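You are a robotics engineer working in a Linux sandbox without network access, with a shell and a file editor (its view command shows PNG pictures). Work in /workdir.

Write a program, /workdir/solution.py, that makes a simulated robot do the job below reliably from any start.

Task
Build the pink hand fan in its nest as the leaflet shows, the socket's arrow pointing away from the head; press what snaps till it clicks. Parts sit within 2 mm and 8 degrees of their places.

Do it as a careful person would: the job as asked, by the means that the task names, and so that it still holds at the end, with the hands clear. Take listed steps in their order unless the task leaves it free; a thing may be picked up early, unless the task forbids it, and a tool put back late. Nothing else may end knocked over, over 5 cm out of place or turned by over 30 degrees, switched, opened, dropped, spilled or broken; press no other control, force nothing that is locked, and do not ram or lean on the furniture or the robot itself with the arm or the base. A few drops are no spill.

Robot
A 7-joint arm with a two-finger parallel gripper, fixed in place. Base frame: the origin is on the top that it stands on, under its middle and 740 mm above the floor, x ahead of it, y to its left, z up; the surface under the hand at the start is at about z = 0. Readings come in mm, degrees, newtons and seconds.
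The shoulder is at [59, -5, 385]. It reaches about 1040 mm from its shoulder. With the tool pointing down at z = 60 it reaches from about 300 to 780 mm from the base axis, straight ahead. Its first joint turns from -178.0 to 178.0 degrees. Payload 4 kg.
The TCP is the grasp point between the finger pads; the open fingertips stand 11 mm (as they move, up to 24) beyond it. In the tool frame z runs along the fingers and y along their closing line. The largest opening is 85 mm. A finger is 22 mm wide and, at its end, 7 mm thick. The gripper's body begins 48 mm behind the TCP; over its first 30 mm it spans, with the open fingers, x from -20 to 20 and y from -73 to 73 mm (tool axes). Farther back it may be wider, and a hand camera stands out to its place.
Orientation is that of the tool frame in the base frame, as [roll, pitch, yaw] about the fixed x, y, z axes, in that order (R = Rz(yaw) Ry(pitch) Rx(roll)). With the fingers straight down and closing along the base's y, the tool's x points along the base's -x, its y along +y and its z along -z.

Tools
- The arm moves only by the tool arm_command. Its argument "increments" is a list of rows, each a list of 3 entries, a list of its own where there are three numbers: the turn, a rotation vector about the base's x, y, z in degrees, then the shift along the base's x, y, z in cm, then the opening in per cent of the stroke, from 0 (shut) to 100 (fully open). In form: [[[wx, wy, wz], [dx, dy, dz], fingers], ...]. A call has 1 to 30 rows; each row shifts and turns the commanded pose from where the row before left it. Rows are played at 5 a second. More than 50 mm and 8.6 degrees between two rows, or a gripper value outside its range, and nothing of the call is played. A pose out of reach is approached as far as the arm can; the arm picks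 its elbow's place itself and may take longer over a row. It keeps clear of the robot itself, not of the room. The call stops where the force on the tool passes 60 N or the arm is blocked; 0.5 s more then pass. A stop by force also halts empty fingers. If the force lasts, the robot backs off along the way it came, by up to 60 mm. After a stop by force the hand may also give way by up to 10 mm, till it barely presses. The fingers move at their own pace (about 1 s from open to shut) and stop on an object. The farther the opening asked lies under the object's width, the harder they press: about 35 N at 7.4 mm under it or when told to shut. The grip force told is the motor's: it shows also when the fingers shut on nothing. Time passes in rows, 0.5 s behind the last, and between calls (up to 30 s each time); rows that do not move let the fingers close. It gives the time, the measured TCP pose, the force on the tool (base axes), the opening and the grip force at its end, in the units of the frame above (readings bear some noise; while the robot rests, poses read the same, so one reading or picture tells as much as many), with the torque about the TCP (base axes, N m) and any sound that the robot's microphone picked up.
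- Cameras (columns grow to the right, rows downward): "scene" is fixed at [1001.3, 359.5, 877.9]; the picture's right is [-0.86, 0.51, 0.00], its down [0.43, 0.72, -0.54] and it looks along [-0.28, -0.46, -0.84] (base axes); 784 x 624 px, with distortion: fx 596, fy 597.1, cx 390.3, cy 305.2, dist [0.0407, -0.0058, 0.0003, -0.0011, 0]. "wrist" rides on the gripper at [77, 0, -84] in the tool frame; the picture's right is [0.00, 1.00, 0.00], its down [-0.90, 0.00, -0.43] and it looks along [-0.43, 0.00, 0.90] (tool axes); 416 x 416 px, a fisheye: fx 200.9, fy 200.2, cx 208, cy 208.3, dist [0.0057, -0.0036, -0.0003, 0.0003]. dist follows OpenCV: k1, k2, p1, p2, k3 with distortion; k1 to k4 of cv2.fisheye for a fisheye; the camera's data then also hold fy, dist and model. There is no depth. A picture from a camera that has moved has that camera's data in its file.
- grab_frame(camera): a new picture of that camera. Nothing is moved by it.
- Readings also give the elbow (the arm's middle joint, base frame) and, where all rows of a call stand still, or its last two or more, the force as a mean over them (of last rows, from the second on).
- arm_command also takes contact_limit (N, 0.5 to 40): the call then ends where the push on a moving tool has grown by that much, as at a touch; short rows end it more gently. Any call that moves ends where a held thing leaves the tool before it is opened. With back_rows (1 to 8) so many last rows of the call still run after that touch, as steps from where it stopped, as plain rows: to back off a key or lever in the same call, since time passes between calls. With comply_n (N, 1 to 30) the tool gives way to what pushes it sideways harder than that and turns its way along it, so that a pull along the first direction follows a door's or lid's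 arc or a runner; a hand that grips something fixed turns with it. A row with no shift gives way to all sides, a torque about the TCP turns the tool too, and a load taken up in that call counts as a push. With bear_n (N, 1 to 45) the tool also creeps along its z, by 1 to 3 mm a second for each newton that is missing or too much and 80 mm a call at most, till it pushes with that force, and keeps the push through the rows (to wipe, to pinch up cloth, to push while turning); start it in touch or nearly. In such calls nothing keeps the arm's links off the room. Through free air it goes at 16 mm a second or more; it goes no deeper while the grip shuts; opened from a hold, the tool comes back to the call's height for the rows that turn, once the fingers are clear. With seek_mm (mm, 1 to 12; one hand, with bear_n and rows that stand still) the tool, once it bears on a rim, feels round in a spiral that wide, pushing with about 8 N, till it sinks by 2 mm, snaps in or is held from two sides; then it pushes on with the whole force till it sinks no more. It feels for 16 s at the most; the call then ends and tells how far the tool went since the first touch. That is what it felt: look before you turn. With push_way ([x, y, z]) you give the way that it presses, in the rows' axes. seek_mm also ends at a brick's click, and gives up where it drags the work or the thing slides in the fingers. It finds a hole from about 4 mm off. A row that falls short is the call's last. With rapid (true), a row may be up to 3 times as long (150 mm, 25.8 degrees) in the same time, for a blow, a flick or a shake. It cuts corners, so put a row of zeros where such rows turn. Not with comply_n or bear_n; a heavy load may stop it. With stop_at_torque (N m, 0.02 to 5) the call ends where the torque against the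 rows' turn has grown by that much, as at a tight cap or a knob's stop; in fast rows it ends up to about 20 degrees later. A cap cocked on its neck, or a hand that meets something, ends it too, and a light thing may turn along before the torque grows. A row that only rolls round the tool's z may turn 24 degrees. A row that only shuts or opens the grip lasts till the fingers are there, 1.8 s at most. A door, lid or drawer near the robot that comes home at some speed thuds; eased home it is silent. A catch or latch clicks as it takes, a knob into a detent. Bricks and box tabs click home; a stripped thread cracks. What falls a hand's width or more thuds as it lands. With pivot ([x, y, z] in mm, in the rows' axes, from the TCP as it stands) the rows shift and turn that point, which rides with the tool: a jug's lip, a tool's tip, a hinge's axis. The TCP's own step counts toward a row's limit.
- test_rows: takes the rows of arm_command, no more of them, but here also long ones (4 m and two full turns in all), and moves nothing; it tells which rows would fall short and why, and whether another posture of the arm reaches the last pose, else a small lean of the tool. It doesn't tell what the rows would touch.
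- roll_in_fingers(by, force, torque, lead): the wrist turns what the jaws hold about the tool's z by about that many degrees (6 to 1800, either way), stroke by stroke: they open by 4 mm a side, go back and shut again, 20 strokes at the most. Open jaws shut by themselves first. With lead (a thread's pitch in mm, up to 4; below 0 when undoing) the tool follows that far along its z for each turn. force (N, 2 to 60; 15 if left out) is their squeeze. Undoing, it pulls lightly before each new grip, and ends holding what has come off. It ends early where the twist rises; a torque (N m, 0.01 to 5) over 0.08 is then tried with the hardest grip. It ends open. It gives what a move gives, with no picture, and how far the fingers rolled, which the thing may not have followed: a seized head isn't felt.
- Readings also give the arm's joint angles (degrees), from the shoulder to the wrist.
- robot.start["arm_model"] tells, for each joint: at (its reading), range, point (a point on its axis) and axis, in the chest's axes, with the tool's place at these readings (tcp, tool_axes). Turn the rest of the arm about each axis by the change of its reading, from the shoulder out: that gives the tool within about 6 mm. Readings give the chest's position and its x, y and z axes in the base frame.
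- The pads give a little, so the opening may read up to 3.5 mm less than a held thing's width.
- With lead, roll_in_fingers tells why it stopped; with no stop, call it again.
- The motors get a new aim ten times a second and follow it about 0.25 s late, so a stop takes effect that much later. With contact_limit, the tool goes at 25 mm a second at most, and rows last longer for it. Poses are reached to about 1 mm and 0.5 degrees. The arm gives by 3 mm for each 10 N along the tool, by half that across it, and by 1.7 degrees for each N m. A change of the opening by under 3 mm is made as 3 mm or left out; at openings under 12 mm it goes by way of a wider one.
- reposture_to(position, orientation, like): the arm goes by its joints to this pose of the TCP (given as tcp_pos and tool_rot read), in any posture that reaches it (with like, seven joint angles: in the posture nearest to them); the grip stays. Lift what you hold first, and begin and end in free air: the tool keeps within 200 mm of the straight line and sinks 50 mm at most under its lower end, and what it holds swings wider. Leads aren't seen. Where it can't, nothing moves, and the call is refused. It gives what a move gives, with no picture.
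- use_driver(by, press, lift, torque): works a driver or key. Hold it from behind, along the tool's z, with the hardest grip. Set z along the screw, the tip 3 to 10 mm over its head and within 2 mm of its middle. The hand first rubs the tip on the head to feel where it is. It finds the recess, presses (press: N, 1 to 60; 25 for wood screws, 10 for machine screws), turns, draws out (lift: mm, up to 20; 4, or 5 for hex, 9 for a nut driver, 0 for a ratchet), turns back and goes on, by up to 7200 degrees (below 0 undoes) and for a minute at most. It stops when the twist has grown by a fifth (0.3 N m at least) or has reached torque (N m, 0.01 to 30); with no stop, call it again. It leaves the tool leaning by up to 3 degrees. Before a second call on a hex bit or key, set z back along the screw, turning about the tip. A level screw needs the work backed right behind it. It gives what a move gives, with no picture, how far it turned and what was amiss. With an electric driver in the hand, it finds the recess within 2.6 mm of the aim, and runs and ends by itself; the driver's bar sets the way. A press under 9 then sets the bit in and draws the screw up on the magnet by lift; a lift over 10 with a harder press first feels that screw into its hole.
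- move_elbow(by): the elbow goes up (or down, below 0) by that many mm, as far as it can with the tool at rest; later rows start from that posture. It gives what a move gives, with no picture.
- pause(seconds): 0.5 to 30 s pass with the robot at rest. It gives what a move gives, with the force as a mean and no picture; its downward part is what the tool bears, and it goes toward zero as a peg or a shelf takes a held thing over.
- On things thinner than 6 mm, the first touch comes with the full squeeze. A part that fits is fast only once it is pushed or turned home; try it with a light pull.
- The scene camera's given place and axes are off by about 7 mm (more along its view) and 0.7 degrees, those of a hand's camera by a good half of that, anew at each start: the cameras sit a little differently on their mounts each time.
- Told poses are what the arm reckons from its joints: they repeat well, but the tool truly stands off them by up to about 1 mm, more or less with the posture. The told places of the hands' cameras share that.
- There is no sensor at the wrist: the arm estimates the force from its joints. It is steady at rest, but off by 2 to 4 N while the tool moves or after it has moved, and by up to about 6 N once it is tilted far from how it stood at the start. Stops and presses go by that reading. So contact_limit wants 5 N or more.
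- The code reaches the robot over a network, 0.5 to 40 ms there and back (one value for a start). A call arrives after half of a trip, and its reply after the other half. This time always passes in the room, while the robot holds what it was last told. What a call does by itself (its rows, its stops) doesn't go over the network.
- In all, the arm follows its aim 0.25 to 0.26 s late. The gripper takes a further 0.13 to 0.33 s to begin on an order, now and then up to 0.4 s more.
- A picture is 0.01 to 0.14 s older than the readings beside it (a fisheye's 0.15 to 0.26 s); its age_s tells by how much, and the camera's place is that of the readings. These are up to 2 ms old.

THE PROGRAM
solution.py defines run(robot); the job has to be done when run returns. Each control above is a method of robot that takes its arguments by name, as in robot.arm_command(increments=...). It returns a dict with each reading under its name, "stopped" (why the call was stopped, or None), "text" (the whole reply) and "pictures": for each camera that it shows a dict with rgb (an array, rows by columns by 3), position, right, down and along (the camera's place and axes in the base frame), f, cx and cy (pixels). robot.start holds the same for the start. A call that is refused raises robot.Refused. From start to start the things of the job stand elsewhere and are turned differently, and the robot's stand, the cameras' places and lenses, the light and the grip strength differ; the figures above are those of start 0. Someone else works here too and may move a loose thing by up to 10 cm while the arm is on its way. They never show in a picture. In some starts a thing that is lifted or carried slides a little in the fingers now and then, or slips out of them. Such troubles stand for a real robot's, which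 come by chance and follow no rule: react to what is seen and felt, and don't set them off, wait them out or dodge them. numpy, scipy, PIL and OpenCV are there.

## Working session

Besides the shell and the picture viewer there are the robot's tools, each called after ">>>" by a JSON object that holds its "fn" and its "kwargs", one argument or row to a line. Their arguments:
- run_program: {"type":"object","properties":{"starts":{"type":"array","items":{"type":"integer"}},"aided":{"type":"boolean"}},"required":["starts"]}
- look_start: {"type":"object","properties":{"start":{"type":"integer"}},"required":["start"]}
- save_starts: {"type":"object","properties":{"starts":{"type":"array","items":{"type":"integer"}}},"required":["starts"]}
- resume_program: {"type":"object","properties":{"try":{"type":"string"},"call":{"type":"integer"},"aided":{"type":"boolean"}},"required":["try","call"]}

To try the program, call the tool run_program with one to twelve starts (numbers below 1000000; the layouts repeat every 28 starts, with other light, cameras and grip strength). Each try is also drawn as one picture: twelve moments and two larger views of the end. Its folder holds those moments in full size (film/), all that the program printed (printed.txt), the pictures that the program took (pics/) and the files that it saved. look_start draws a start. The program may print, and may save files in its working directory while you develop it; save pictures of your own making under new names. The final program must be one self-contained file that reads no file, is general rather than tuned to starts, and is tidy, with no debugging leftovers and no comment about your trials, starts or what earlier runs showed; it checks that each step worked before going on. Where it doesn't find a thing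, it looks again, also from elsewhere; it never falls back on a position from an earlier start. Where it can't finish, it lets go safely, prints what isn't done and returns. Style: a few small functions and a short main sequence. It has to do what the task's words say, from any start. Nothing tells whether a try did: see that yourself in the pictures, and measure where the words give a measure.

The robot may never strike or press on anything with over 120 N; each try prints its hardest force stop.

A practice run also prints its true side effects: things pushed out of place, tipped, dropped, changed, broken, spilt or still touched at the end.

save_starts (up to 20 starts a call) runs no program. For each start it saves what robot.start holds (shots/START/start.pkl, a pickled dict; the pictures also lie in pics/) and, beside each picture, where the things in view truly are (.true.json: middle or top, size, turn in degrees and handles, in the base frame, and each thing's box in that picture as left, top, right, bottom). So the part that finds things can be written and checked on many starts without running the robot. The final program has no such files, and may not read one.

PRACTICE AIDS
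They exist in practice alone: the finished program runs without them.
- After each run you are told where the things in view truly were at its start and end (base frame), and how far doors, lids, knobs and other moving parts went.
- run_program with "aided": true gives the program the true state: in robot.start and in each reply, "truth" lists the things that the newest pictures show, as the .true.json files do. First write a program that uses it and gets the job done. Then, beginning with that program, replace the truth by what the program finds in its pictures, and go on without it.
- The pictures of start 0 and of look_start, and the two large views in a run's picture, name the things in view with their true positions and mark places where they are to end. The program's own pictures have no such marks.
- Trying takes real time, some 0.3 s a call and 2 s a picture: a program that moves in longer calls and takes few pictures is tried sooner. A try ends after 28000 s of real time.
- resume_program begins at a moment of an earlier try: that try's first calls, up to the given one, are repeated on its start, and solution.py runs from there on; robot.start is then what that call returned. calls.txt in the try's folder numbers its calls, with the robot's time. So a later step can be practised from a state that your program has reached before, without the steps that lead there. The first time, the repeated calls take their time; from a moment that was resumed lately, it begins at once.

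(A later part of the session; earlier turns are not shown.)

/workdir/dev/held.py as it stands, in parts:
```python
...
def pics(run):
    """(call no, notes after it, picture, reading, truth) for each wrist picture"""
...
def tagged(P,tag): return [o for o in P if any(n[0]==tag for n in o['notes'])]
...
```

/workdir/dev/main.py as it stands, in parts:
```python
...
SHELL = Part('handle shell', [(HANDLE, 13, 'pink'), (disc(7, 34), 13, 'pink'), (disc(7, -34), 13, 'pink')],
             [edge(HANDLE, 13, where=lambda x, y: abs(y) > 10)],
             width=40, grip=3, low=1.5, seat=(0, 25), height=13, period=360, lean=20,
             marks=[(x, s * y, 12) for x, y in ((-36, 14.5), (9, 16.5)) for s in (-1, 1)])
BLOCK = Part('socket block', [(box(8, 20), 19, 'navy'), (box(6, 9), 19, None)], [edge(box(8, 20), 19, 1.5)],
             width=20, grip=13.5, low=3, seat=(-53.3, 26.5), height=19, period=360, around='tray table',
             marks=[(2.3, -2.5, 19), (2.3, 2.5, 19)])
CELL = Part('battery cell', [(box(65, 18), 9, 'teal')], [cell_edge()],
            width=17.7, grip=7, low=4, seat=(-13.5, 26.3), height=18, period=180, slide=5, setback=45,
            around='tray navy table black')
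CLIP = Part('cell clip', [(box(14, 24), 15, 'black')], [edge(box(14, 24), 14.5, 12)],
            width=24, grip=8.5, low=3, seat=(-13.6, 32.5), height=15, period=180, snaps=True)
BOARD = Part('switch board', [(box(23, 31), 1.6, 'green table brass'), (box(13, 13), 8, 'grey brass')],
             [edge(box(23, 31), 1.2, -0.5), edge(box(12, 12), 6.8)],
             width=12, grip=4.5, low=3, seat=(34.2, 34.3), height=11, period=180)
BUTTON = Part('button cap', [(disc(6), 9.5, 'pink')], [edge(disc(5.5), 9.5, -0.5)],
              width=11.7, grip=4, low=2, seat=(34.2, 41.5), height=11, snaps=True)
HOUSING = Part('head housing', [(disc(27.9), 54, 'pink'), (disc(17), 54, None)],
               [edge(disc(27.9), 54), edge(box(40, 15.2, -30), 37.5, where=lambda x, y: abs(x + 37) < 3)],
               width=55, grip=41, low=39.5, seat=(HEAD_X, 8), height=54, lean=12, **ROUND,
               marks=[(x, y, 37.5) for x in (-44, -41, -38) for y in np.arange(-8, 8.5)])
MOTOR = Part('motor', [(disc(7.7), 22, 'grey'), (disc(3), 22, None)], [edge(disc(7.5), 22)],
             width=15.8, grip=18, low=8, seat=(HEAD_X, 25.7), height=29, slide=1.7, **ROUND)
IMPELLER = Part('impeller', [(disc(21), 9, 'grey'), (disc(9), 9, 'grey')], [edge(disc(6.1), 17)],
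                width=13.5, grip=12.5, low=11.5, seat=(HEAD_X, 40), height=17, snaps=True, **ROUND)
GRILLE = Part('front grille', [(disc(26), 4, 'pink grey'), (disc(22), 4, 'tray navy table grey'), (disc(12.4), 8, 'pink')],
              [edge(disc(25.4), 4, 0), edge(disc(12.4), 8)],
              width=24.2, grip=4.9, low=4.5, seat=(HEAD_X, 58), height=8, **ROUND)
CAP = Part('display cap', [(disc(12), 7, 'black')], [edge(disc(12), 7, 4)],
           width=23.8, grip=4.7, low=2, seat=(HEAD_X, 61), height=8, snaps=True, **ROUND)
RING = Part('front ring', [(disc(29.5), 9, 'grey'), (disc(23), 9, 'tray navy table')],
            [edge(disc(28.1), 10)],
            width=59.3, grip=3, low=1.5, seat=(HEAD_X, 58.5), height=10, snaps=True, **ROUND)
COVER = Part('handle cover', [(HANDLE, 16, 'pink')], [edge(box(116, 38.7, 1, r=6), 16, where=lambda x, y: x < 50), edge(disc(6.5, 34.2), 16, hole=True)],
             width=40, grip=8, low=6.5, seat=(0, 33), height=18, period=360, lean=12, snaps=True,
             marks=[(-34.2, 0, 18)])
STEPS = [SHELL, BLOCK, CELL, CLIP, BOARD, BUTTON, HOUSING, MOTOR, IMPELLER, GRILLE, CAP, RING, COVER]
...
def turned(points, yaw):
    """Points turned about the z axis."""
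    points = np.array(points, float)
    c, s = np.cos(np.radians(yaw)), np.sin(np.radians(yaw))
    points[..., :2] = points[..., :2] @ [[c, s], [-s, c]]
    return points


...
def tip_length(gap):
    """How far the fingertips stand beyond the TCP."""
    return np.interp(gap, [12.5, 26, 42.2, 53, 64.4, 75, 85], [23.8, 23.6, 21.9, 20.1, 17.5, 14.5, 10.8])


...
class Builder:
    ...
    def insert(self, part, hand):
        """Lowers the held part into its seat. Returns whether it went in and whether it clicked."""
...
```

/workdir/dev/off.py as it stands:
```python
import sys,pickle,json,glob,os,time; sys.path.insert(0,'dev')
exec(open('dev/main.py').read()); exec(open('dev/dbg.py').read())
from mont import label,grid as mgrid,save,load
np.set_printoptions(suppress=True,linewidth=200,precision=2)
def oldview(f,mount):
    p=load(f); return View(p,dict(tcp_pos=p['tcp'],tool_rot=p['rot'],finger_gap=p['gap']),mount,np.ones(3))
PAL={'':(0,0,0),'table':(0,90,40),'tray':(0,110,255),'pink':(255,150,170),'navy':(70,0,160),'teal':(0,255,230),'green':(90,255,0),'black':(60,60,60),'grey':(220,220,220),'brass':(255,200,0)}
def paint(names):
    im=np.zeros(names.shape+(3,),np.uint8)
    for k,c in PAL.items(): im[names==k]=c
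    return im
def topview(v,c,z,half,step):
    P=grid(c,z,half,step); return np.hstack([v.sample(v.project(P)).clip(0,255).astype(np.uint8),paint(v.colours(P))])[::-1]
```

View /workdir/v/a.png

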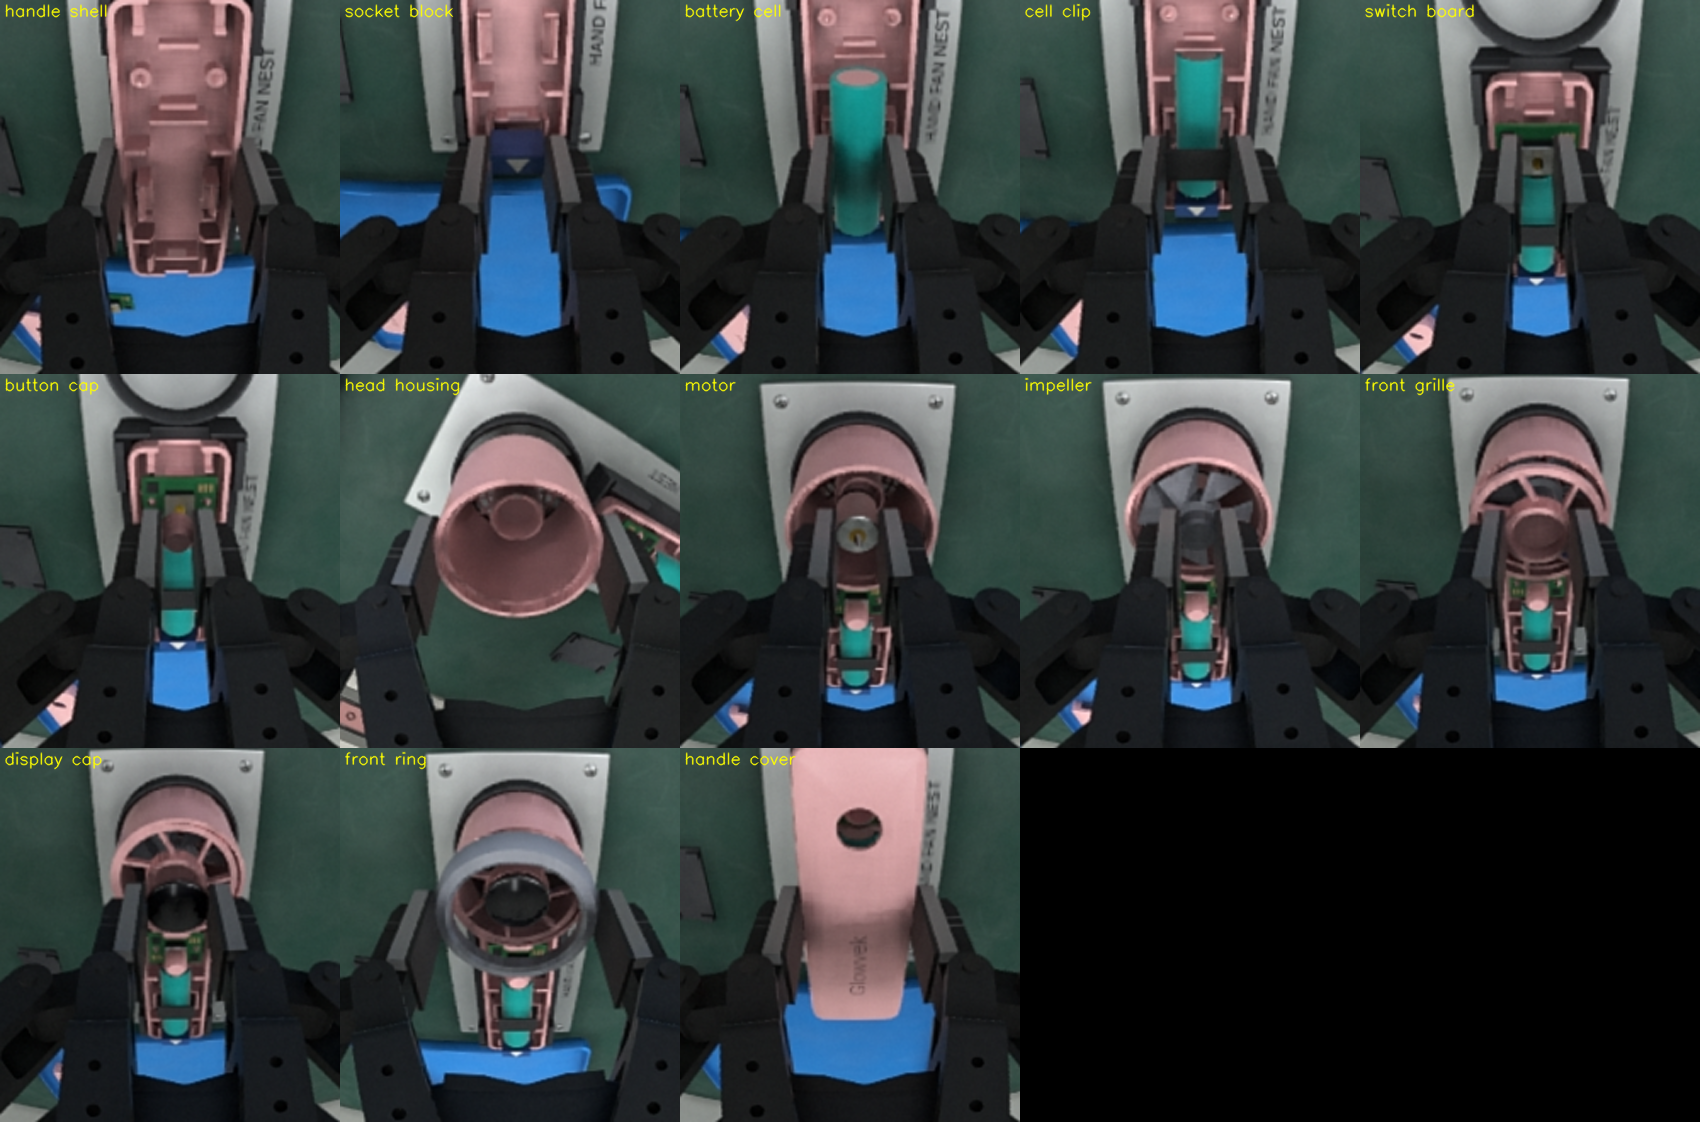

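```bash
cd /workdir; cat > dev/summ.py <<'E'
import sys,pickle,glob,re,numpy as np
sys.path.insert(0,'dev')
for d in sorted(glob.glob(f'runs/{sys.argv[1]}*')):
    try: L=open(d+'/log.txt').read().split('\n')
    except Exception as e: print(d,'no log'); continue
    out=[]
    for l in L:
        w=l.split()
        if len(w)<2: continue
        nums=[float(x) for x in re.findall(r'-?\d+\.\d+',l)]
        k=w[1]; show=False
        if k in('STOP','REACH','press','lost','odd'): show=True
        if k=='HEARD' and 'snap' not in l: show=True
        if k=='fit' and nums[0]<.65: show=True
        if k=='match' and nums[0]<.55: show=True
        if k=='touch' and nums[2]>2.3: show=True
        if k=='push' and (nums[2]>1.4 or 'False' in l): show=True
        if k=='check' and (max(abs(nums[0])-(2 if 'block' in l else 0),abs(nums[1]))>1.6 or nums[-1]<.5): show=True
        if k=='grasp' and abs(nums[2])>(3 if 'ring' in l else 1.6): show=True
        if k=='calibrated' and nums[-1]<.93: show=True
        if show: out.append(l.strip())
    n=sum(' grasp ' in l for l in L); print('==',d,'grasps',n,L[-2],open(d+'/printed.txt').read().strip()[-150:]); print('\n'.join('   '+o for o in out[:int(sys.argv[2]) if len(sys.argv)>2 else 14]))
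E
```

```text
(no output)
```

>>> {"fn": "run_program", "kwargs": {
  "starts": [1,2,3,4,5,6,7,8,9,10],
  "aided": true
}}

```text
start 1: the program ran to its end; ended at 232 s after 133 calls; force stops 0; side effects: none; picture: runs/019_start1/film.png
truly, at the start (base frame, mm): ribbed handle shell middle [638.0, -277.0, 11.0], turned 88.0 degrees; charging socket block middle [635.0, -387.0, 14.0], turned 88.0 degrees; fan battery cell middle [457.0, -39.0, 9.0], turned 95.0 degrees; switch board middle [572.0, -230.0, 10.0], turned 88.0 degrees; head housing middle [665.0, 207.0, 31.0], turned 66.0 degrees; small motor middle [717.0, 287.0, 19.0], turned 66.0 degrees; front grille middle [541.0, 248.0, 8.0], turned 66.0 degrees; cell clip middle [570.0, -300.0, 11.0], turned 88.0 degrees; button cap middle [568.0, -370.0, 10.0], turned 88.0 degrees; loose impeller middle [652.0, 302.0, 12.0], turned 66.0 degrees; display cap middle [602.0, 223.0, 8.0], turned 66.0 degrees; front ring middle [575.0, 331.0, 9.0], turned 66.0 degrees; handle cover middle [505.0, -298.0, 13.0], turned 88.0 degrees; hand fan leaflet middle [302.0, -122.0, 133.0], turned 84.0 degrees; handle parts tray middle [573.0, -300.0, 7.0], turned 88.0 degrees
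truly, at the end (base frame, mm): ribbed handle shell middle [616.0, -63.0, 32.0], turned 90.0 degrees; charging socket block middle [615.0, -117.0, 37.0], turned 89.0 degrees; fan battery cell middle [616.0, -76.0, 36.0], turned 90.0 degrees; switch board middle [615.0, -29.0, 40.0], turned 89.0 degrees; head housing middle [599.0, 183.0, 30.0], turned 86.0 degrees; small motor middle [717.0, 287.0, 19.0], turned 66.0 degrees; front grille middle [541.0, 248.0, 8.0], turned 66.0 degrees; cell clip middle [616.0, -77.0, 40.0], turned 89.0 degrees; button cap middle [615.0, -29.0, 47.0], turned 90.0 degrees; loose impeller middle [652.0, 302.0, 12.0], turned 66.0 degrees; display cap middle [602.0, 223.0, 8.0], turned 66.0 degrees; front ring middle [575.0, 331.0, 9.0], turned 66.0 degrees; handle cover middle [505.0, -298.0, 13.0], turned 88.0 degrees; head parts tray middle [619.0, 263.0, 7.0], turned 66.0 degrees; boxed wrist strap middle [284.0, 296.0, 14.0], turned 90.0 degrees; hand fan leaflet middle [302.0, -122.0, 133.0], turned 84.0 degrees
Not done, as the head housing was not found. Still to fit: head housing, motor, impeller, front grille, display cap, front ring, handle cover

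start 2: the program ran to its end; ended at 242 s after 140 calls; force stops 0; side effects: hf motor is still touched; hf barrel is still touched; picture: runs/019_start2/film.png
truly, at the start (base frame, mm): ribbed handle shell middle [700.0, -273.0, 11.0], turned 89.0 degrees; charging socket block middle [697.0, -383.0, 14.0], turned 89.0 degrees; fan battery cell middle [459.0, -76.0, 9.0], turned 76.0 degrees; switch board middle [633.0, -226.0, 10.0], turned 89.0 degrees; head housing middle [695.0, 241.0, 31.0], turned 102.0 degrees; small motor middle [691.0, 336.0, 19.0], turned 102.0 degrees; front grille middle [570.0, 202.0, 8.0], turned 102.0 degrees; cell clip middle [631.0, -296.0, 11.0], turned 89.0 degrees; button cap middle [630.0, -366.0, 10.0], turned 89.0 degrees; loose impeller middle [630.0, 311.0, 12.0], turned 102.0 degrees; display cap middle [634.0, 217.0, 8.0], turned 102.0 degrees; front ring middle [549.0, 290.0, 9.0], turned 102.0 degrees; handle cover middle [566.0, -294.0, 13.0], turned 89.0 degrees; hand fan leaflet middle [304.0, -78.0, 133.0], turned 85.0 degrees
truly, at the end (base frame, mm): ribbed handle shell middle [615.0, -63.0, 32.0], turned 90.0 degrees; charging socket block middle [615.0, -117.0, 37.0], turned 90.0 degrees; fan battery cell middle [614.0, -77.0, 36.0], turned 90.0 degrees; switch board middle [614.0, -10.0, 37.0], turned -90.0 degrees; head housing middle [614.0, 10.0, 167.0], turned 89.0 degrees; small motor middle [614.0, 9.0, 177.0], turned 70.0 degrees; front grille middle [570.0, 202.0, 8.0], turned 102.0 degrees; cell clip middle [615.0, -77.0, 40.0], turned 90.0 degrees; button cap middle [614.0, -2.0, 36.0], turned -91.0 degrees; loose impeller middle [630.0, 311.0, 12.0], turned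 102.0 degrees; display cap middle [634.0, 217.0, 8.0], turned 102.0 degrees; front ring middle [549.0, 290.0, 9.0], turned 102.0 degrees; handle cover middle [566.0, -294.0, 13.0], turned 89.0 degrees; head parts tray middle [625.0, 260.0, 7.0], turned 102.0 degrees; hand fan leaflet middle [304.0, -78.0, 133.0], turned 85.0 degrees; handle parts tray middle [634.0, -296.0, 7.0], turned 89.0 degrees
Not done, as the motor did not go in. Still to fit: motor, impeller, front grille, display cap, front ring, handle cover

start 3: the program ran to its end; ended at 267 s after 162 calls; force stops 0; side effects: none; picture: runs/019_start3/film.png
truly, at the start (base frame, mm): ribbed handle shell middle [733.0, -323.0, 11.0], turned 86.0 degrees; charging socket block middle [725.0, -433.0, 14.0], turned 86.0 degrees; fan battery cell middle [569.0, -42.0, 9.0], turned 110.0 degrees; switch board middle [669.0, -274.0, 10.0], turned 86.0 degrees; head housing middle [713.0, 171.0, 31.0], turned 116.0 degrees; small motor middle [685.0, 263.0, 19.0], turned 116.0 degrees; front grille middle [602.0, 103.0, 8.0], turned 116.0 degrees; cell clip middle [664.0, -343.0, 11.0], turned 86.0 degrees; button cap middle [659.0, -413.0, 10.0], turned 86.0 degrees; loose impeller middle [632.0, 223.0, 12.0], turned 116.0 degrees; display cap middle [659.0, 133.0, 8.0], turned 116.0 degrees; front ring middle [560.0, 183.0, 9.0], turned 116.0 degrees; handle cover middle [599.0, -339.0, 13.0], turned 86.0 degrees; boxed wrist strap middle [384.0, 246.0, 14.0], turned 90.0 degrees; boxed wrist strap middle [386.0, 297.0, 14.0], turned 89.0 degrees; boxed wrist strap middle [386.0, 349.0, 14.0], turned 88.0 degrees
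truly, at the end (base frame, mm): ribbed handle shell middle [715.0, -113.0, 32.0], turned 90.0 degrees; charging socket block middle [716.0, -167.0, 37.0], turned 90.0 degrees; fan battery cell middle [716.0, -126.0, 36.0], turned 90.0 degrees; switch board middle [716.0, -79.0, 40.0], turned 90.0 degrees; head housing middle [715.0, -27.0, 35.0], turned 90.0 degrees; front grille middle [602.0, 103.0, 8.0], turned 116.0 degrees; cell clip middle [715.0, -127.0, 40.0], turned 90.0 degrees; button cap middle [716.0, -79.0, 47.0], turned 91.0 degrees; loose impeller middle [715.0, -18.0, 50.0], turned 85.0 degrees; display cap middle [659.0, 133.0, 8.0], turned 116.0 degrees; front ring middle [560.0, 183.0, 9.0], turned 116.0 degrees; handle cover middle [599.0, -339.0, 13.0], turned 86.0 degrees; head parts tray middle [641.0, 172.0, 7.0], turned 116.0 degrees; hand fan leaflet middle [421.0, -213.0, 133.0], turned 89.0 degrees; handle parts tray middle [667.0, -344.0, 7.0], turned 86.0 degrees
Not done, as the impeller did not go in. Still to fit: impeller, front grille, display cap, front ring, handle cover

start 4: the program ran to its end; ended at 162 s after 77 calls; force stops 0; side effects: none; picture: runs/019_start4/film.png
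truly, at the start (base frame, mm): ribbed handle shell middle [703.0, -137.0, 11.0], turned -173.0 degrees; charging socket block middle [812.0, -123.0, 14.0], turned -173.0 degrees; fan battery cell middle [463.0, -392.0, 9.0], turned 160.0 degrees; switch board middle [667.0, -210.0, 10.0], turned -173.0 degrees; head housing middle [228.0, -192.0, 31.0], turned -156.0 degrees; small motor middle [135.0, -216.0, 19.0], turned -156.0 degrees; front grille middle [291.0, -306.0, 8.0], turned -156.0 degrees; cell clip middle [736.0, -201.0, 11.0], turned -173.0 degrees; button cap middle [806.0, -193.0, 10.0], turned -173.0 degrees; loose impeller middle [173.0, -271.0, 12.0], turned -156.0 degrees; display cap middle [263.0, -247.0, 8.0], turned -156.0 degrees; front ring middle [210.0, -345.0, 9.0], turned -156.0 degrees; handle cover middle [744.0, -266.0, 13.0], turned -173.0 degrees; handle parts tray middle [736.0, -199.0, 7.0], turned -173.0 degrees
truly, at the end (base frame, mm): ribbed handle shell middle [513.0, -235.0, 32.0], turned -180.0 degrees; charging socket block middle [812.0, -123.0, 14.0], turned -173.0 degrees; fan battery cell middle [463.0, -392.0, 9.0], turned 160.0 degrees; switch board middle [667.0, -210.0, 10.0], turned -173.0 degrees; head housing middle [228.0, -192.0, 31.0], turned -156.0 degrees; small motor middle [135.0, -216.0, 19.0], turned -156.0 degrees; front grille middle [291.0, -306.0, 8.0], turned -156.0 degrees; cell clip middle [736.0, -201.0, 11.0], turned -173.0 degrees; button cap middle [806.0, -193.0, 10.0], turned -173.0 degrees; loose impeller middle [173.0, -271.0, 12.0], turned -156.0 degrees; display cap middle [263.0, -247.0, 8.0], turned -156.0 degrees; front ring middle [210.0, -345.0, 9.0], turned -156.0 degrees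; handle cover middle [744.0, -266.0, 13.0], turned -173.0 degrees; head parts tray middle [224.0, -265.0, 7.0], turned -156.0 degrees; hand fan leaflet middle [451.0, -531.0, 133.0], turned 179.0 degrees
Not done, as the hand was stopped on its way: None. Still to fit: socket block, battery cell, cell clip, switch board, button cap, head housing, motor, impeller, front grille, display cap, front ring, handle cover

start 5: the program ran to its end; ended at 223 s after 139 calls; force stops 0; side effects: none; picture: runs/019_start5/film.png
truly, at the start (base frame, mm): ribbed handle shell middle [683.0, -316.0, 11.0], turned 89.0 degrees; charging socket block middle [682.0, -426.0, 14.0], turned 89.0 degrees; fan battery cell middle [505.0, -94.0, 9.0], turned 87.0 degrees; switch board middle [615.0, -271.0, 10.0], turned 89.0 degrees; head housing middle [672.0, 157.0, 31.0], turned 89.0 degrees; small motor middle [688.0, 252.0, 19.0], turned 89.0 degrees; front grille middle [541.0, 147.0, 8.0], turned 89.0 degrees; cell clip middle [614.0, -341.0, 11.0], turned 89.0 degrees; button cap middle [614.0, -411.0, 10.0], turned 89.0 degrees; loose impeller middle [623.0, 240.0, 12.0], turned 89.0 degrees; display cap middle [606.0, 148.0, 8.0], turned 89.0 degrees; front ring middle [540.0, 237.0, 9.0], turned 89.0 degrees; handle cover middle [549.0, -340.0, 13.0], turned 89.0 degrees; head parts tray middle [607.0, 191.0, 7.0], turned 89.0 degrees; boxed wrist strap middle [336.0, 297.0, 14.0], turned 89.0 degrees; boxed wrist strap middle [334.0, 246.0, 14.0], turned 90.0 degrees
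truly, at the end (base frame, mm): ribbed handle shell middle [665.0, -113.0, 32.0], turned 90.0 degrees; charging socket block middle [666.0, -166.0, 37.0], turned 90.0 degrees; fan battery cell middle [666.0, -126.0, 36.0], turned 90.0 degrees; switch board middle [665.0, -79.0, 40.0], turned 90.0 degrees; head housing middle [665.0, -27.0, 35.0], turned 89.0 degrees; small motor middle [665.0, -24.0, 43.0], turned 36.0 degrees; front grille middle [541.0, 147.0, 8.0], turned 89.0 degrees; cell clip middle [665.0, -126.0, 40.0], turned 90.0 degrees; button cap middle [665.0, -79.0, 47.0], turned 89.0 degrees; loose impeller middle [623.0, 240.0, 12.0], turned 89.0 degrees; display cap middle [606.0, 148.0, 8.0], turned 89.0 degrees; front ring middle [540.0, 237.0, 9.0], turned 89.0 degrees; handle cover middle [549.0, -340.0, 13.0], turned 89.0 degrees; head parts tray middle [607.0, 191.0, 7.0], turned 89.0 degrees; hand fan leaflet middle [366.0, -81.0, 133.0], turned 91.0 degrees; handle parts tray middle [617.0, -341.0, 7.0], turned 89.0 degrees
Not done, as the motor did not go in. Still to fit: motor, impeller, front grille, display cap, front ring, handle cover

start 6: the program ran to its end; ended at 85 s after 43 calls; force stops 0; side effects: none; picture: runs/019_start6/film.png
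truly, at the start (base frame, mm): ribbed handle shell middle [680.0, -223.0, 11.0], turned 90.0 degrees; charging socket block middle [680.0, -333.0, 14.0], turned 90.0 degrees; fan battery cell middle [562.0, -43.0, 12.0], turned 90.0 degrees; switch board middle [612.0, -178.0, 10.0], turned 90.0 degrees; head housing middle [724.0, 277.0, 31.0], turned 112.0 degrees; small motor middle [703.0, 370.0, 19.0], turned 112.0 degrees; front grille middle [608.0, 217.0, 8.0], turned 112.0 degrees; cell clip middle [612.0, -248.0, 11.0], turned 90.0 degrees; button cap middle [612.0, -318.0, 10.0], turned 90.0 degrees; loose impeller middle [647.0, 334.0, 12.0], turned 112.0 degrees; display cap middle [667.0, 243.0, 8.0], turned 112.0 degrees; front ring middle [572.0, 300.0, 9.0], turned 112.0 degrees; handle cover middle [547.0, -248.0, 13.0], turned 90.0 degrees; hand fan leaflet middle [344.0, -73.0, 133.0], turned 87.0 degrees; handle parts tray middle [615.0, -248.0, 7.0], turned 90.0 degrees
truly, at the end (base frame, mm): ribbed handle shell middle [665.0, -12.0, 32.0], turned 90.0 degrees; charging socket block middle [680.0, -333.0, 14.0], turned 90.0 degrees; fan battery cell middle [562.0, -43.0, 12.0], turned 90.0 degrees; switch board middle [612.0, -178.0, 10.0], turned 90.0 degrees; head housing middle [724.0, 277.0, 31.0], turned 112.0 degrees; small motor middle [703.0, 370.0, 19.0], turned 112.0 degrees; front grille middle [608.0, 217.0, 8.0], turned 112.0 degrees; cell clip middle [612.0, -248.0, 11.0], turned 90.0 degrees; button cap middle [612.0, -318.0, 10.0], turned 90.0 degrees; loose impeller middle [647.0, 334.0, 12.0], turned 112.0 degrees; display cap middle [667.0, 243.0, 8.0], turned 112.0 degrees; front ring middle [572.0, 300.0, 9.0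], turned 112.0 degrees; handle cover middle [547.0, -248.0, 13.0], turned 90.0 degrees; handle parts tray middle [615.0, -248.0, 7.0], turned 90.0 degrees; hand fan leaflet middle [344.0, -73.0, 133.0], turned 87.0 degrees; head parts tray middle [651.0, 283.0, 7.0], turned 112.0 degrees
Not done, as the handle shell did not go in. Still to fit: handle shell, socket block, battery cell, cell clip, switch board, button cap, head housing, motor, impeller, front grille, display cap, front ring, handle cover

start 7: the program ran to its end; ended at 107 s after 55 calls; force stops 0; side effects: none; picture: runs/019_start7/film.png
truly, at the start (base frame, mm): ribbed handle shell middle [684.0, -225.0, 11.0], turned 87.0 degrees; charging socket block middle [678.0, -335.0, 14.0], turned 87.0 degrees; fan battery cell middle [530.0, 88.0, 9.0], turned 58.0 degrees; switch board middle [618.0, -177.0, 10.0], turned 87.0 degrees; head housing middle [651.0, 249.0, 31.0], turned 85.0 degrees; small motor middle [675.0, 342.0, 19.0], turned 85.0 degrees; front grille middle [520.0, 249.0, 8.0], turned 85.0 degrees; cell clip middle [615.0, -247.0, 11.0], turned 87.0 degrees; button cap middle [611.0, -316.0, 10.0], turned 87.0 degrees; loose impeller middle [609.0, 335.0, 12.0], turned 85.0 degrees; display cap middle [585.0, 244.0, 8.0], turned 85.0 degrees; front ring middle [526.0, 338.0, 9.0], turned 85.0 degrees; handle cover middle [550.0, -243.0, 13.0], turned 87.0 degrees; hand fan leaflet middle [355.0, -91.0, 133.0], turned 96.0 degrees; handle parts tray middle [618.0, -247.0, 7.0], turned 87.0 degrees
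truly, at the end (base frame, mm): ribbed handle shell middle [665.0, -13.0, 32.0], turned 90.0 degrees; charging socket block middle [664.0, -66.0, 37.0], turned 90.0 degrees; fan battery cell middle [530.0, 88.0, 9.0], turned 58.0 degrees; switch board middle [618.0, -177.0, 10.0], turned 87.0 degrees; head housing middle [651.0, 249.0, 31.0], turned 85.0 degrees; small motor middle [675.0, 342.0, 19.0], turned 85.0 degrees; front grille middle [520.0, 249.0, 8.0], turned 85.0 degrees; cell clip middle [615.0, -247.0, 11.0], turned 87.0 degrees; button cap middle [611.0, -316.0, 10.0], turned 87.0 degrees; loose impeller middle [609.0, 335.0, 12.0], turned 85.0 degrees; display cap middle [585.0, 244.0, 8.0], turned 85.0 degrees; front ring middle [526.0, 338.0, 9.0], turned 85.0 degrees; handle cover middle [550.0, -243.0, 13.0], turned 87.0 degrees; handle parts tray middle [618.0, -247.0, 7.0], turned 87.0 degrees; hand fan leaflet middle [355.0, -91.0, 133.0], turned 96.0 degrees; head parts tray middle [589.0, 287.0, 7.0], turned 85.0 degrees
Not done, as the socket block did not go in. Still to fit: socket block, battery cell, cell clip, switch board, button cap, head housing, motor, impeller, front grille, display cap, front ring, handle cover

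start 8: the program ran to its end; ended at 345 s after 205 calls; force stops 0; side effects: none; picture: runs/019_start8/film.png
truly, at the start (base frame, mm): ribbed handle shell middle [682.0, -317.0, 11.0], turned 89.0 degrees; charging socket block middle [680.0, -427.0, 14.0], turned 89.0 degrees; fan battery cell middle [533.0, -40.0, 9.0], turned 78.0 degrees; switch board middle [614.0, -271.0, 10.0], turned 89.0 degrees; head housing middle [747.0, 159.0, 31.0], turned 96.0 degrees; small motor middle [752.0, 255.0, 19.0], turned 96.0 degrees; front grille middle [619.0, 133.0, 8.0], turned 96.0 degrees; cell clip middle [613.0, -341.0, 11.0], turned 89.0 degrees; button cap middle [612.0, -411.0, 10.0], turned 89.0 degrees; loose impeller middle [689.0, 235.0, 12.0], turned 96.0 degrees; display cap middle [683.0, 142.0, 8.0], turned 96.0 degrees; front ring middle [607.0, 222.0, 9.0], turned 96.0 degrees; handle cover middle [548.0, -340.0, 13.0], turned 89.0 degrees; hand fan leaflet middle [375.0, -55.0, 133.0], turned 88.0 degrees; handle parts tray middle [616.0, -341.0, 7.0], turned 89.0 degrees
truly, at the end (base frame, mm): ribbed handle shell middle [666.0, -113.0, 32.0], turned 90.0 degrees; head housing middle [665.0, -26.0, 35.0], turned 91.0 degrees; front grille middle [664.0, -17.0, 62.0], turned 90.0 degrees; button cap middle [666.0, -79.0, 47.0], turned 90.0 degrees; loose impeller middle [665.0, -16.0, 49.0], turned 89.0 degrees; display cap middle [664.0, -17.0, 65.0], turned 90.0 degrees; front ring middle [664.0, -17.0, 63.0], turned 88.0 degrees; handle cover middle [666.0, -113.0, 42.0], turned 90.0 degrees; handle parts tray middle [616.0, -341.0, 7.0], turned 89.0 degrees; hand fan leaflet middle [375.0, -55.0, 133.0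], turned 88.0 degrees; head parts tray middle [679.0, 185.0, 7.0], turned 96.0 degrees
The fan is built.

start 9: the program ran to its end; ended at 268 s after 161 calls; force stops 1, the hardest at 60 N; side effects: none; picture: runs/019_start9/film.png
truly, at the start (base frame, mm): ribbed handle shell middle [653.0, 274.0, 11.0], turned 136.0 degrees; charging socket block middle [732.0, 198.0, 14.0], turned 136.0 degrees; fan battery cell middle [334.0, 320.0, 9.0], turned 122.0 degrees; switch board middle [573.0, 256.0, 10.0], turned 136.0 degrees; head housing middle [405.0, 642.0, 31.0], turned 122.0 degrees; small motor middle [368.0, 730.0, 19.0], turned 122.0 degrees; front grille middle [302.0, 562.0, 8.0], turned 122.0 degrees; cell clip middle [624.0, 208.0, 11.0], turned 136.0 degrees; button cap middle [674.0, 160.0, 10.0], turned 136.0 degrees; loose impeller middle [319.0, 684.0, 12.0], turned 122.0 degrees; display cap middle [356.0, 598.0, 8.0], turned 122.0 degrees; front ring middle [251.0, 636.0, 9.0], turned 122.0 degrees; handle cover middle [579.0, 161.0, 13.0], turned 136.0 degrees; hand fan leaflet middle [213.0, 193.0, 133.0], turned 132.0 degrees; boxed wrist strap middle [-8.0, 410.0, 14.0], turned 135.0 degrees; boxed wrist strap middle [-43.0, 447.0, 14.0], turned 134.0 degrees
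truly, at the end (base frame, mm): ribbed handle shell middle [480.0, 390.0, 32.0], turned 135.0 degrees; charging socket block middle [518.0, 353.0, 37.0], turned 134.0 degrees; fan battery cell middle [490.0, 381.0, 36.0], turned 135.0 degrees; head housing middle [419.0, 451.0, 35.0], turned 135.0 degrees; front grille middle [302.0, 562.0, 8.0], turned 122.0 degrees; cell clip middle [490.0, 381.0, 40.0], turned 135.0 degrees; loose impeller middle [342.0, 691.0, 12.0], turned 116.0 degrees; display cap middle [356.0, 598.0, 8.0], turned 122.0 degrees; front ring middle [251.0, 636.0, 9.0], turned 122.0 degrees; handle cover middle [579.0, 161.0, 13.0], turned 136.0 degrees; head parts tray middle [333.0, 634.0, 7.0], turned 122.0 degrees
Not done, as the impeller could not be taken. Still to fit: impeller, front grille, display cap, front ring, handle cover

start 10: the program ran to its end; ended at 221 s after 138 calls; force stops 0; side effects: none; picture: runs/019_start10/film.png
truly, at the start (base frame, mm): ribbed handle shell middle [633.0, -228.0, 11.0], turned 89.0 degrees; charging socket block middle [630.0, -338.0, 14.0], turned 89.0 degrees; fan battery cell middle [465.0, -28.0, 9.0], turned 83.0 degrees; switch board middle [566.0, -182.0, 10.0], turned 89.0 degrees; head housing middle [684.0, 220.0, 31.0], turned 76.0 degrees; small motor middle [721.0, 308.0, 19.0], turned 76.0 degrees; front grille middle [555.0, 239.0, 8.0], turned 76.0 degrees; cell clip middle [564.0, -252.0, 11.0], turned 89.0 degrees; button cap middle [563.0, -322.0, 10.0], turned 89.0 degrees; loose impeller middle [655.0, 311.0, 12.0], turned 76.0 degrees; display cap middle [618.0, 225.0, 8.0], turned 76.0 degrees; front ring middle [574.0, 327.0, 9.0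], turned 76.0 degrees; handle cover middle [499.0, -250.0, 13.0], turned 89.0 degrees; hand fan leaflet middle [304.0, 24.0, 133.0], turned 84.0 degrees; head parts tray middle [629.0, 267.0, 7.0], turned 76.0 degrees; handle parts tray middle [567.0, -252.0, 7.0], turned 89.0 degrees
truly, at the end (base frame, mm): ribbed handle shell middle [615.0, -14.0, 32.0], turned 90.0 degrees; charging socket block middle [615.0, -67.0, 37.0], turned 90.0 degrees; fan battery cell middle [615.0, -27.0, 36.0], turned 90.0 degrees; switch board middle [615.0, 21.0, 40.0], turned 90.0 degrees; head housing middle [615.0, 73.0, 35.0], turned 90.0 degrees; small motor middle [615.0, 73.0, 51.0], turned 89.0 degrees; front grille middle [555.0, 239.0, 8.0], turned 76.0 degrees; cell clip middle [615.0, -27.0, 40.0], turned 91.0 degrees; button cap middle [615.0, 21.0, 47.0], turned 91.0 degrees; loose impeller middle [655.0, 311.0, 12.0], turned 76.0 degrees; display cap middle [618.0, 225.0, 8.0], turned 76.0 degrees; front ring middle [574.0, 327.0, 9.0], turned 76.0 degrees; handle cover middle [499.0, -250.0, 13.0], turned 89.0 degrees; head parts tray middle [629.0, 267.0, 7.0], turned 76.0 degrees; hand fan leaflet middle [304.0, 24.0, 133.0], turned 84.0 degrees; handle parts tray middle [567.0, -252.0, 7.0], turned 89.0 degrees
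Not done, as the motor did not go in. Still to fit: motor, impeller, front grille, display cap, front ring, handle cover
```

```bash
cd /workdir; python3 dev/summ.py 019
```

```text
== runs/019_start1 grasps 7 cpu 21 Not done, as the head housing was not found. Still to fit: head housing, motor, impeller, front grille, display cap, front ring, handle cover
   100 STOP stopped in row 5: the held thing left the tool; the commanded pose is now the measured one
   102 match head housing 0.26 [634.9 193.0 0.00 0.00]
   104 match head housing 0.26 [634.3 194.0 0.00 0.00]
   106 match head housing 0.40 [515.1 -274.5 0.00 0.00]
   106 fit head housing 0.44 [516.5 -274.8 4.00 63.50]
   108 match head housing 0.00 None
   116 fit head housing 0.21 [599.9 194.9 4.00 82.50]
   118 match head housing 0.40 [516.0 -275.0 0.00 0.00]
   118 fit head housing 0.39 [517.4 -275.6 4.00 85.50]
   120 fit head housing 0.23 [599.2 197.1 4.00 83.00]
   128 fit head housing 0.26 [600.4 193.9 4.00 81.00]
   130 match head housing 0.40 [514.8 -274.8 0.00 0.00]
   130 fit head housing 0.38 [514.8 -274.7 4.00 89.00]
   132 fit head housing 0.26 [600.4 195.5 4.00 81.50]
== runs/019_start10 grasps 9 cpu 19 Not done, as the motor did not go in. Still to fit: motor, impeller, front grille, display cap, front ring, handle cover
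   105 check head housing [-8.67 0.16 0.00 0.00] 0.34
   123 touch motor [0.20 0.30 8.70] False
   124 push motor [1.10 -0.30 8.60] False
   126 touch motor [0.30 1.90 8.50] False
   127 push motor [0.70 1.50 8.50] False
   129 touch motor [-0.70 -1.50 12.60] False
   130 push motor [0.30 -0.50 8.20] False
   132 touch motor [-1.50 0.30 8.50] False
   133 push motor [-1.50 0.00 8.70] False
   135 touch motor [0.60 0.10 8.30] False
   136 push motor [1.30 0.20 8.30] False
== runs/019_start2 grasps 9 cpu 19 Not done, as the motor did not go in. Still to fit: motor, impeller, front grille, display cap, front ring, handle cover
   87 touch switch board [0.23 0.32 3.20] False
   88 push switch board [0.53 0.32 -0.00] False
   116 check head housing [-18.88 0.87 0.00 0.00] 0.37
   125 touch motor [0.60 7.71 6.20] False
   126 push motor [1.00 7.81 6.10] False
   128 touch motor [1.20 4.41 8.50] False
   129 push motor [1.10 4.61 8.30] False
   131 touch motor [1.10 4.01 7.30] False
   132 push motor [1.30 4.71 6.70] False
   134 touch motor [-0.50 1.61 10.10] False
   135 push motor [1.00 4.51 5.60] False
   137 touch motor [1.60 4.91 5.80] False
   138 push motor [2.00 4.61 5.50] False
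== runs/019_start3 grasps 11 cpu 19 Not done, as the impeller did not go in. Still to fit: impeller, front grille, display cap, front ring, handle cover
   28 touch handle shell [0.66 0.25 3.09] False
   29 push handle shell [-0.04 0.35 1.99] False
   126 check head housing [0.33 -0.35 0.00 0.00] 0.06
   138 check motor [-0.43 -1.39 0.00 0.00] 0.34
   147 touch impeller [3.78 0.82 20.20] False
   148 push impeller [4.08 1.42 20.30] False
   150 touch impeller [0.48 1.22 20.90] False
   151 push impeller [3.48 1.42 20.00] False
   153 touch impeller [-1.32 -1.48 14.60] False
   154 push impeller [0.18 -0.78 10.60] False
   156 touch impeller [-0.42 0.12 10.50] False
   157 push impeller [-0.72 0.32 10.30] False
   159 touch impeller [0.68 0.32 10.50] False
   160 push impeller [1.18 0.82 10.40] False
== runs/019_start4 grasps 1 cpu 19 t: socket block, battery cell, cell clip, switch board, button cap, head housing, motor, impeller, front grille, display cap, front ring, handle cover
   37 fit socket block 0.41 [815.4 -122.4 4.00 214.8]
   39 match socket block 0.15 [91.81 -198.2 0.00 0.00]
   41 match socket block 0.19 [263.8 -242.4 0.00 170.0]
   50 fit socket block 0.47 [816.1 -121.6 4.00 217.3]
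   52 fit socket block 0.59 [221.2 -230.8 4.00 91.28]
   54 match socket block 0.47 [249.2 -252.8 0.00 0.00]
   56 match socket block 0.34 [249.1 -244.2 0.00 140.0]
   58 match socket block 0.49 [123.5 -200.2 0.00 110.0]
   58 fit socket block 0.53 [126.8 -195.8 4.00 294.6]
   71 fit socket block 0.47 [815.1 -121.6 4.00 215.3]
   73 match socket block 0.20 [249.7 -238.0 0.00 140.0]
   75 match socket block 0.40 [237.9 -166.5 0.00 60.00]
   75 fit socket block 0.59 [236.1 -168.6 4.00 48.36]
   76 REACH
== runs/019_start5 grasps 9 cpu 18 Not done, as the motor did not go in. Still to fit: motor, impeller, front grille, display cap, front ring, handle cover
   111 touch head housing [-0.08 -0.31 5.45] False
   112 push head housing [-0.18 0.49 0.55] False
   115 check head housing [9.20 -0.10 0.00 0.00] 0.31
   124 touch motor [0.12 -0.41 8.60] False
   125 push motor [0.32 -0.41 8.60] False
   127 touch motor [0.52 0.89 12.30] False
   128 push motor [0.02 0.69 8.50] False
   130 touch motor [-0.68 -1.71 8.30] False
   131 push motor [0.92 -1.11 8.30] False
   133 touch motor [-1.98 -0.31 8.50] False
   134 push motor [-1.08 0.09 8.20] False
   136 touch motor [1.22 -1.01 8.60] False
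   137 push motor [1.22 -0.71 8.70] False
== runs/019_start6 grasps 1 cpu 14 l, socket block, battery cell, cell clip, switch board, button cap, head housing, motor, impeller, front grille, display cap, front ring, handle cover
   28 touch handle shell [-0.18 0.44 3.60] False
   29 push handle shell [-0.08 0.44 3.30] False
   31 touch handle shell [0.12 1.24 3.10] False
   32 push handle shell [0.12 1.04 3.10] False
   34 touch handle shell [-0.58 0.74 4.10] False
   35 push handle shell [-0.18 0.14 3.20] False
   37 touch handle shell [-0.58 0.44 4.10] False
   38 push handle shell [-0.98 0.44 2.80] False
   40 touch handle shell [0.62 -0.36 6.20] False
   41 push handle shell [0.72 -0.46 6.20] False
== runs/019_start7 grasps 2 cpu 16 t: socket block, battery cell, cell clip, switch board, button cap, head housing, motor, impeller, front grille, display cap, front ring, handle cover
   41 push socket block [0.43 0.11 2.20] False
   44 push socket block [-0.07 0.81 1.90] False
   47 push socket block [1.03 -0.99 2.10] False
   50 push socket block [-0.07 0.11 2.50] False
   53 push socket block [0.23 -0.29 2.10] False
== runs/019_start8 grasps 15 cpu 28 The fan is built.
   183 push front ring [1.72 0.20 -1.37] False
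   186 press front ring True -0.33
   187 STOP stopped in row 1: the held thing left the tool; the commanded pose is now the measured one
   191 match handle cover 0.00 [705.8 -281.8 0.00 84.00]
== runs/019_start9 grasps 14 cpu 20 Not done, as the impeller could not be taken. Still to fit: impeller, front grille, display cap, front ring, handle cover
   105 check head housing [-0.55 -0.10 0.00 0.00] 0.36
   131 STOP stopped in row 2: the force on the tool passed its limit at 60 N (the readings are from after the stop); the commanded pose is now the measured one
   131 grasp impeller [0.56 1.43 3.85] 0.00 [2.60 1.50 2.90]
   137 STOP stopped in row 1: the held thing left the tool; the commanded pose is now the measured one
   137 grasp impeller [0.18 1.66 3.71] 0.00 [-0.40 -0.60 0.60]
   140 fit impeller 0.41 [328.0 685.4 4.00 122.0]
   145 STOP stopped in row 1: the held thing left the tool; the commanded pose is now the measured one
   145 grasp impeller [0.62 0.76 3.71] 0.00 [2.60 0.00 -0.50]
   148 fit impeller 0.28 [329.4 689.6 4.00 122.0]
   153 grasp impeller [0.89 1.42 3.51] 0.00 [1.00 1.80 3.70]
   159 grasp impeller [0.53 1.35 3.61] 0.00 [0.40 2.60 2.50]
```

```bash
cd /workdir; cat > dev/slide.py <<'E'
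exec(open('dev/held.py').read().split("if __name__")[0])
NAMES={SHELL:'ribbed handle shell',BLOCK:'charging socket block',CELL:'fan battery cell',CLIP:'cell clip',BOARD:'switch board',BUTTON:'button cap',HOUSING:'head housing',MOTOR:'small motor',IMPELLER:'loose impeller',GRILLE:'front grille',CAP:'display cap',RING:'front ring',COVER:'handle cover'}
BY={p.name:p for p in STEPS}
def things(o):
    t=o['truth']; t=t['things'] if isinstance(t,dict) else t
    return {x['name']:x for x in t}
if __name__=='__main__':
  for run in sorted(glob.glob(f'runs/{sys.argv[1]}*')):
    out=[]
    for o in tagged(pics(run),'held'):
        n=[n for n in o['notes'] if n[0]=='held'][0]; part=BY[n[1]]; t=things(o).get(NAMES[part])
        if t is None: out.append(part.name[-4:]+':?'); continue
        r=o['reading']; R=Rot.from_euler('xyz',r['tool_rot'],degrees=True); tip=np.array(r['tcp_pos'])+R.apply([0,0,tip_length(r['finger_gap'])])
        c=np.array(t['centre'],float)
        if part is HOUSING: c[:2]+=turned([9.4,0],t['yaw'])
        e=turned(c-tip-[0,0,part.height/2-n[3]],-r['tool_rot'][2])
        out.append(part.name[-4:]+':%.0f,%.0f,%.0f'%tuple(e))
    print(run[-8:],' '.join(out))
  print(t)
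E
python3 dev/slide.py 019 | sed 's/-0\b/0/g'
```

```text
9_start1 hell:0,0,1 lock:0,1,1 cell:1,1,-2 clip:0,1,0 oard:0,1,0  cap:0,1,0
_start10 hell:-1,-1,0 lock:0,-1,0 cell:1,0,0 clip:0,0,0 oard:-1,0,1  cap:0,0,0 sing:0,0,0 otor:0,-1,0
9_start2 hell:-1,0,1 lock:0,-1,0 cell:-1,-1,0 clip:0,-1,0 oard:0,0,0  cap:0,0,0 sing:-1,0,0 otor:-1,0,4
9_start3 hell:0,1,0 lock:0,1,1 cell:0,1,-1 clip:0,1,0 oard:1,0,1  cap:1,1,0 sing:0,1,0 otor:0,1,1 ller:-1,2,0
9_start4 hell:-1,0,0
9_start5 hell:0,0,1 lock:0,-1,0 cell:0,0,0 clip:0,0,0 oard:0,-1,0  cap:-1,-1,0 sing:1,0,0 otor:-1,0,0
9_start6 hell:0,0,-3
9_start7 hell:1,0,0 lock:0,0,-1
9_start8 hell:0,0,1 lock:-1,0,0 cell:-1,0,0 clip:-1,-1,0 oard:0,0,0  cap:-1,-1,0 sing:-1,-1,0 otor:0,0,0 ller:0,0,0 ille:0,0,0  cap:0,-1,1 ring:0,-1,0 over:0,0,0
9_start9 hell:0,-1,0 lock:-1,0,-1 cell:0,0,0 clip:-1,0,0 oard:0,0,0  cap:-1,-1,0 sing:-1,-1,0 otor:-1,0,0
{'name': 'small motor', 'centre': [412.0, 457.0, 55.0], 'size': [16.0, 16.0, 29.0], 'yaw': 136.0, 'tilt': 1, 'foot_top_z': [40.0, 69.0]}
```

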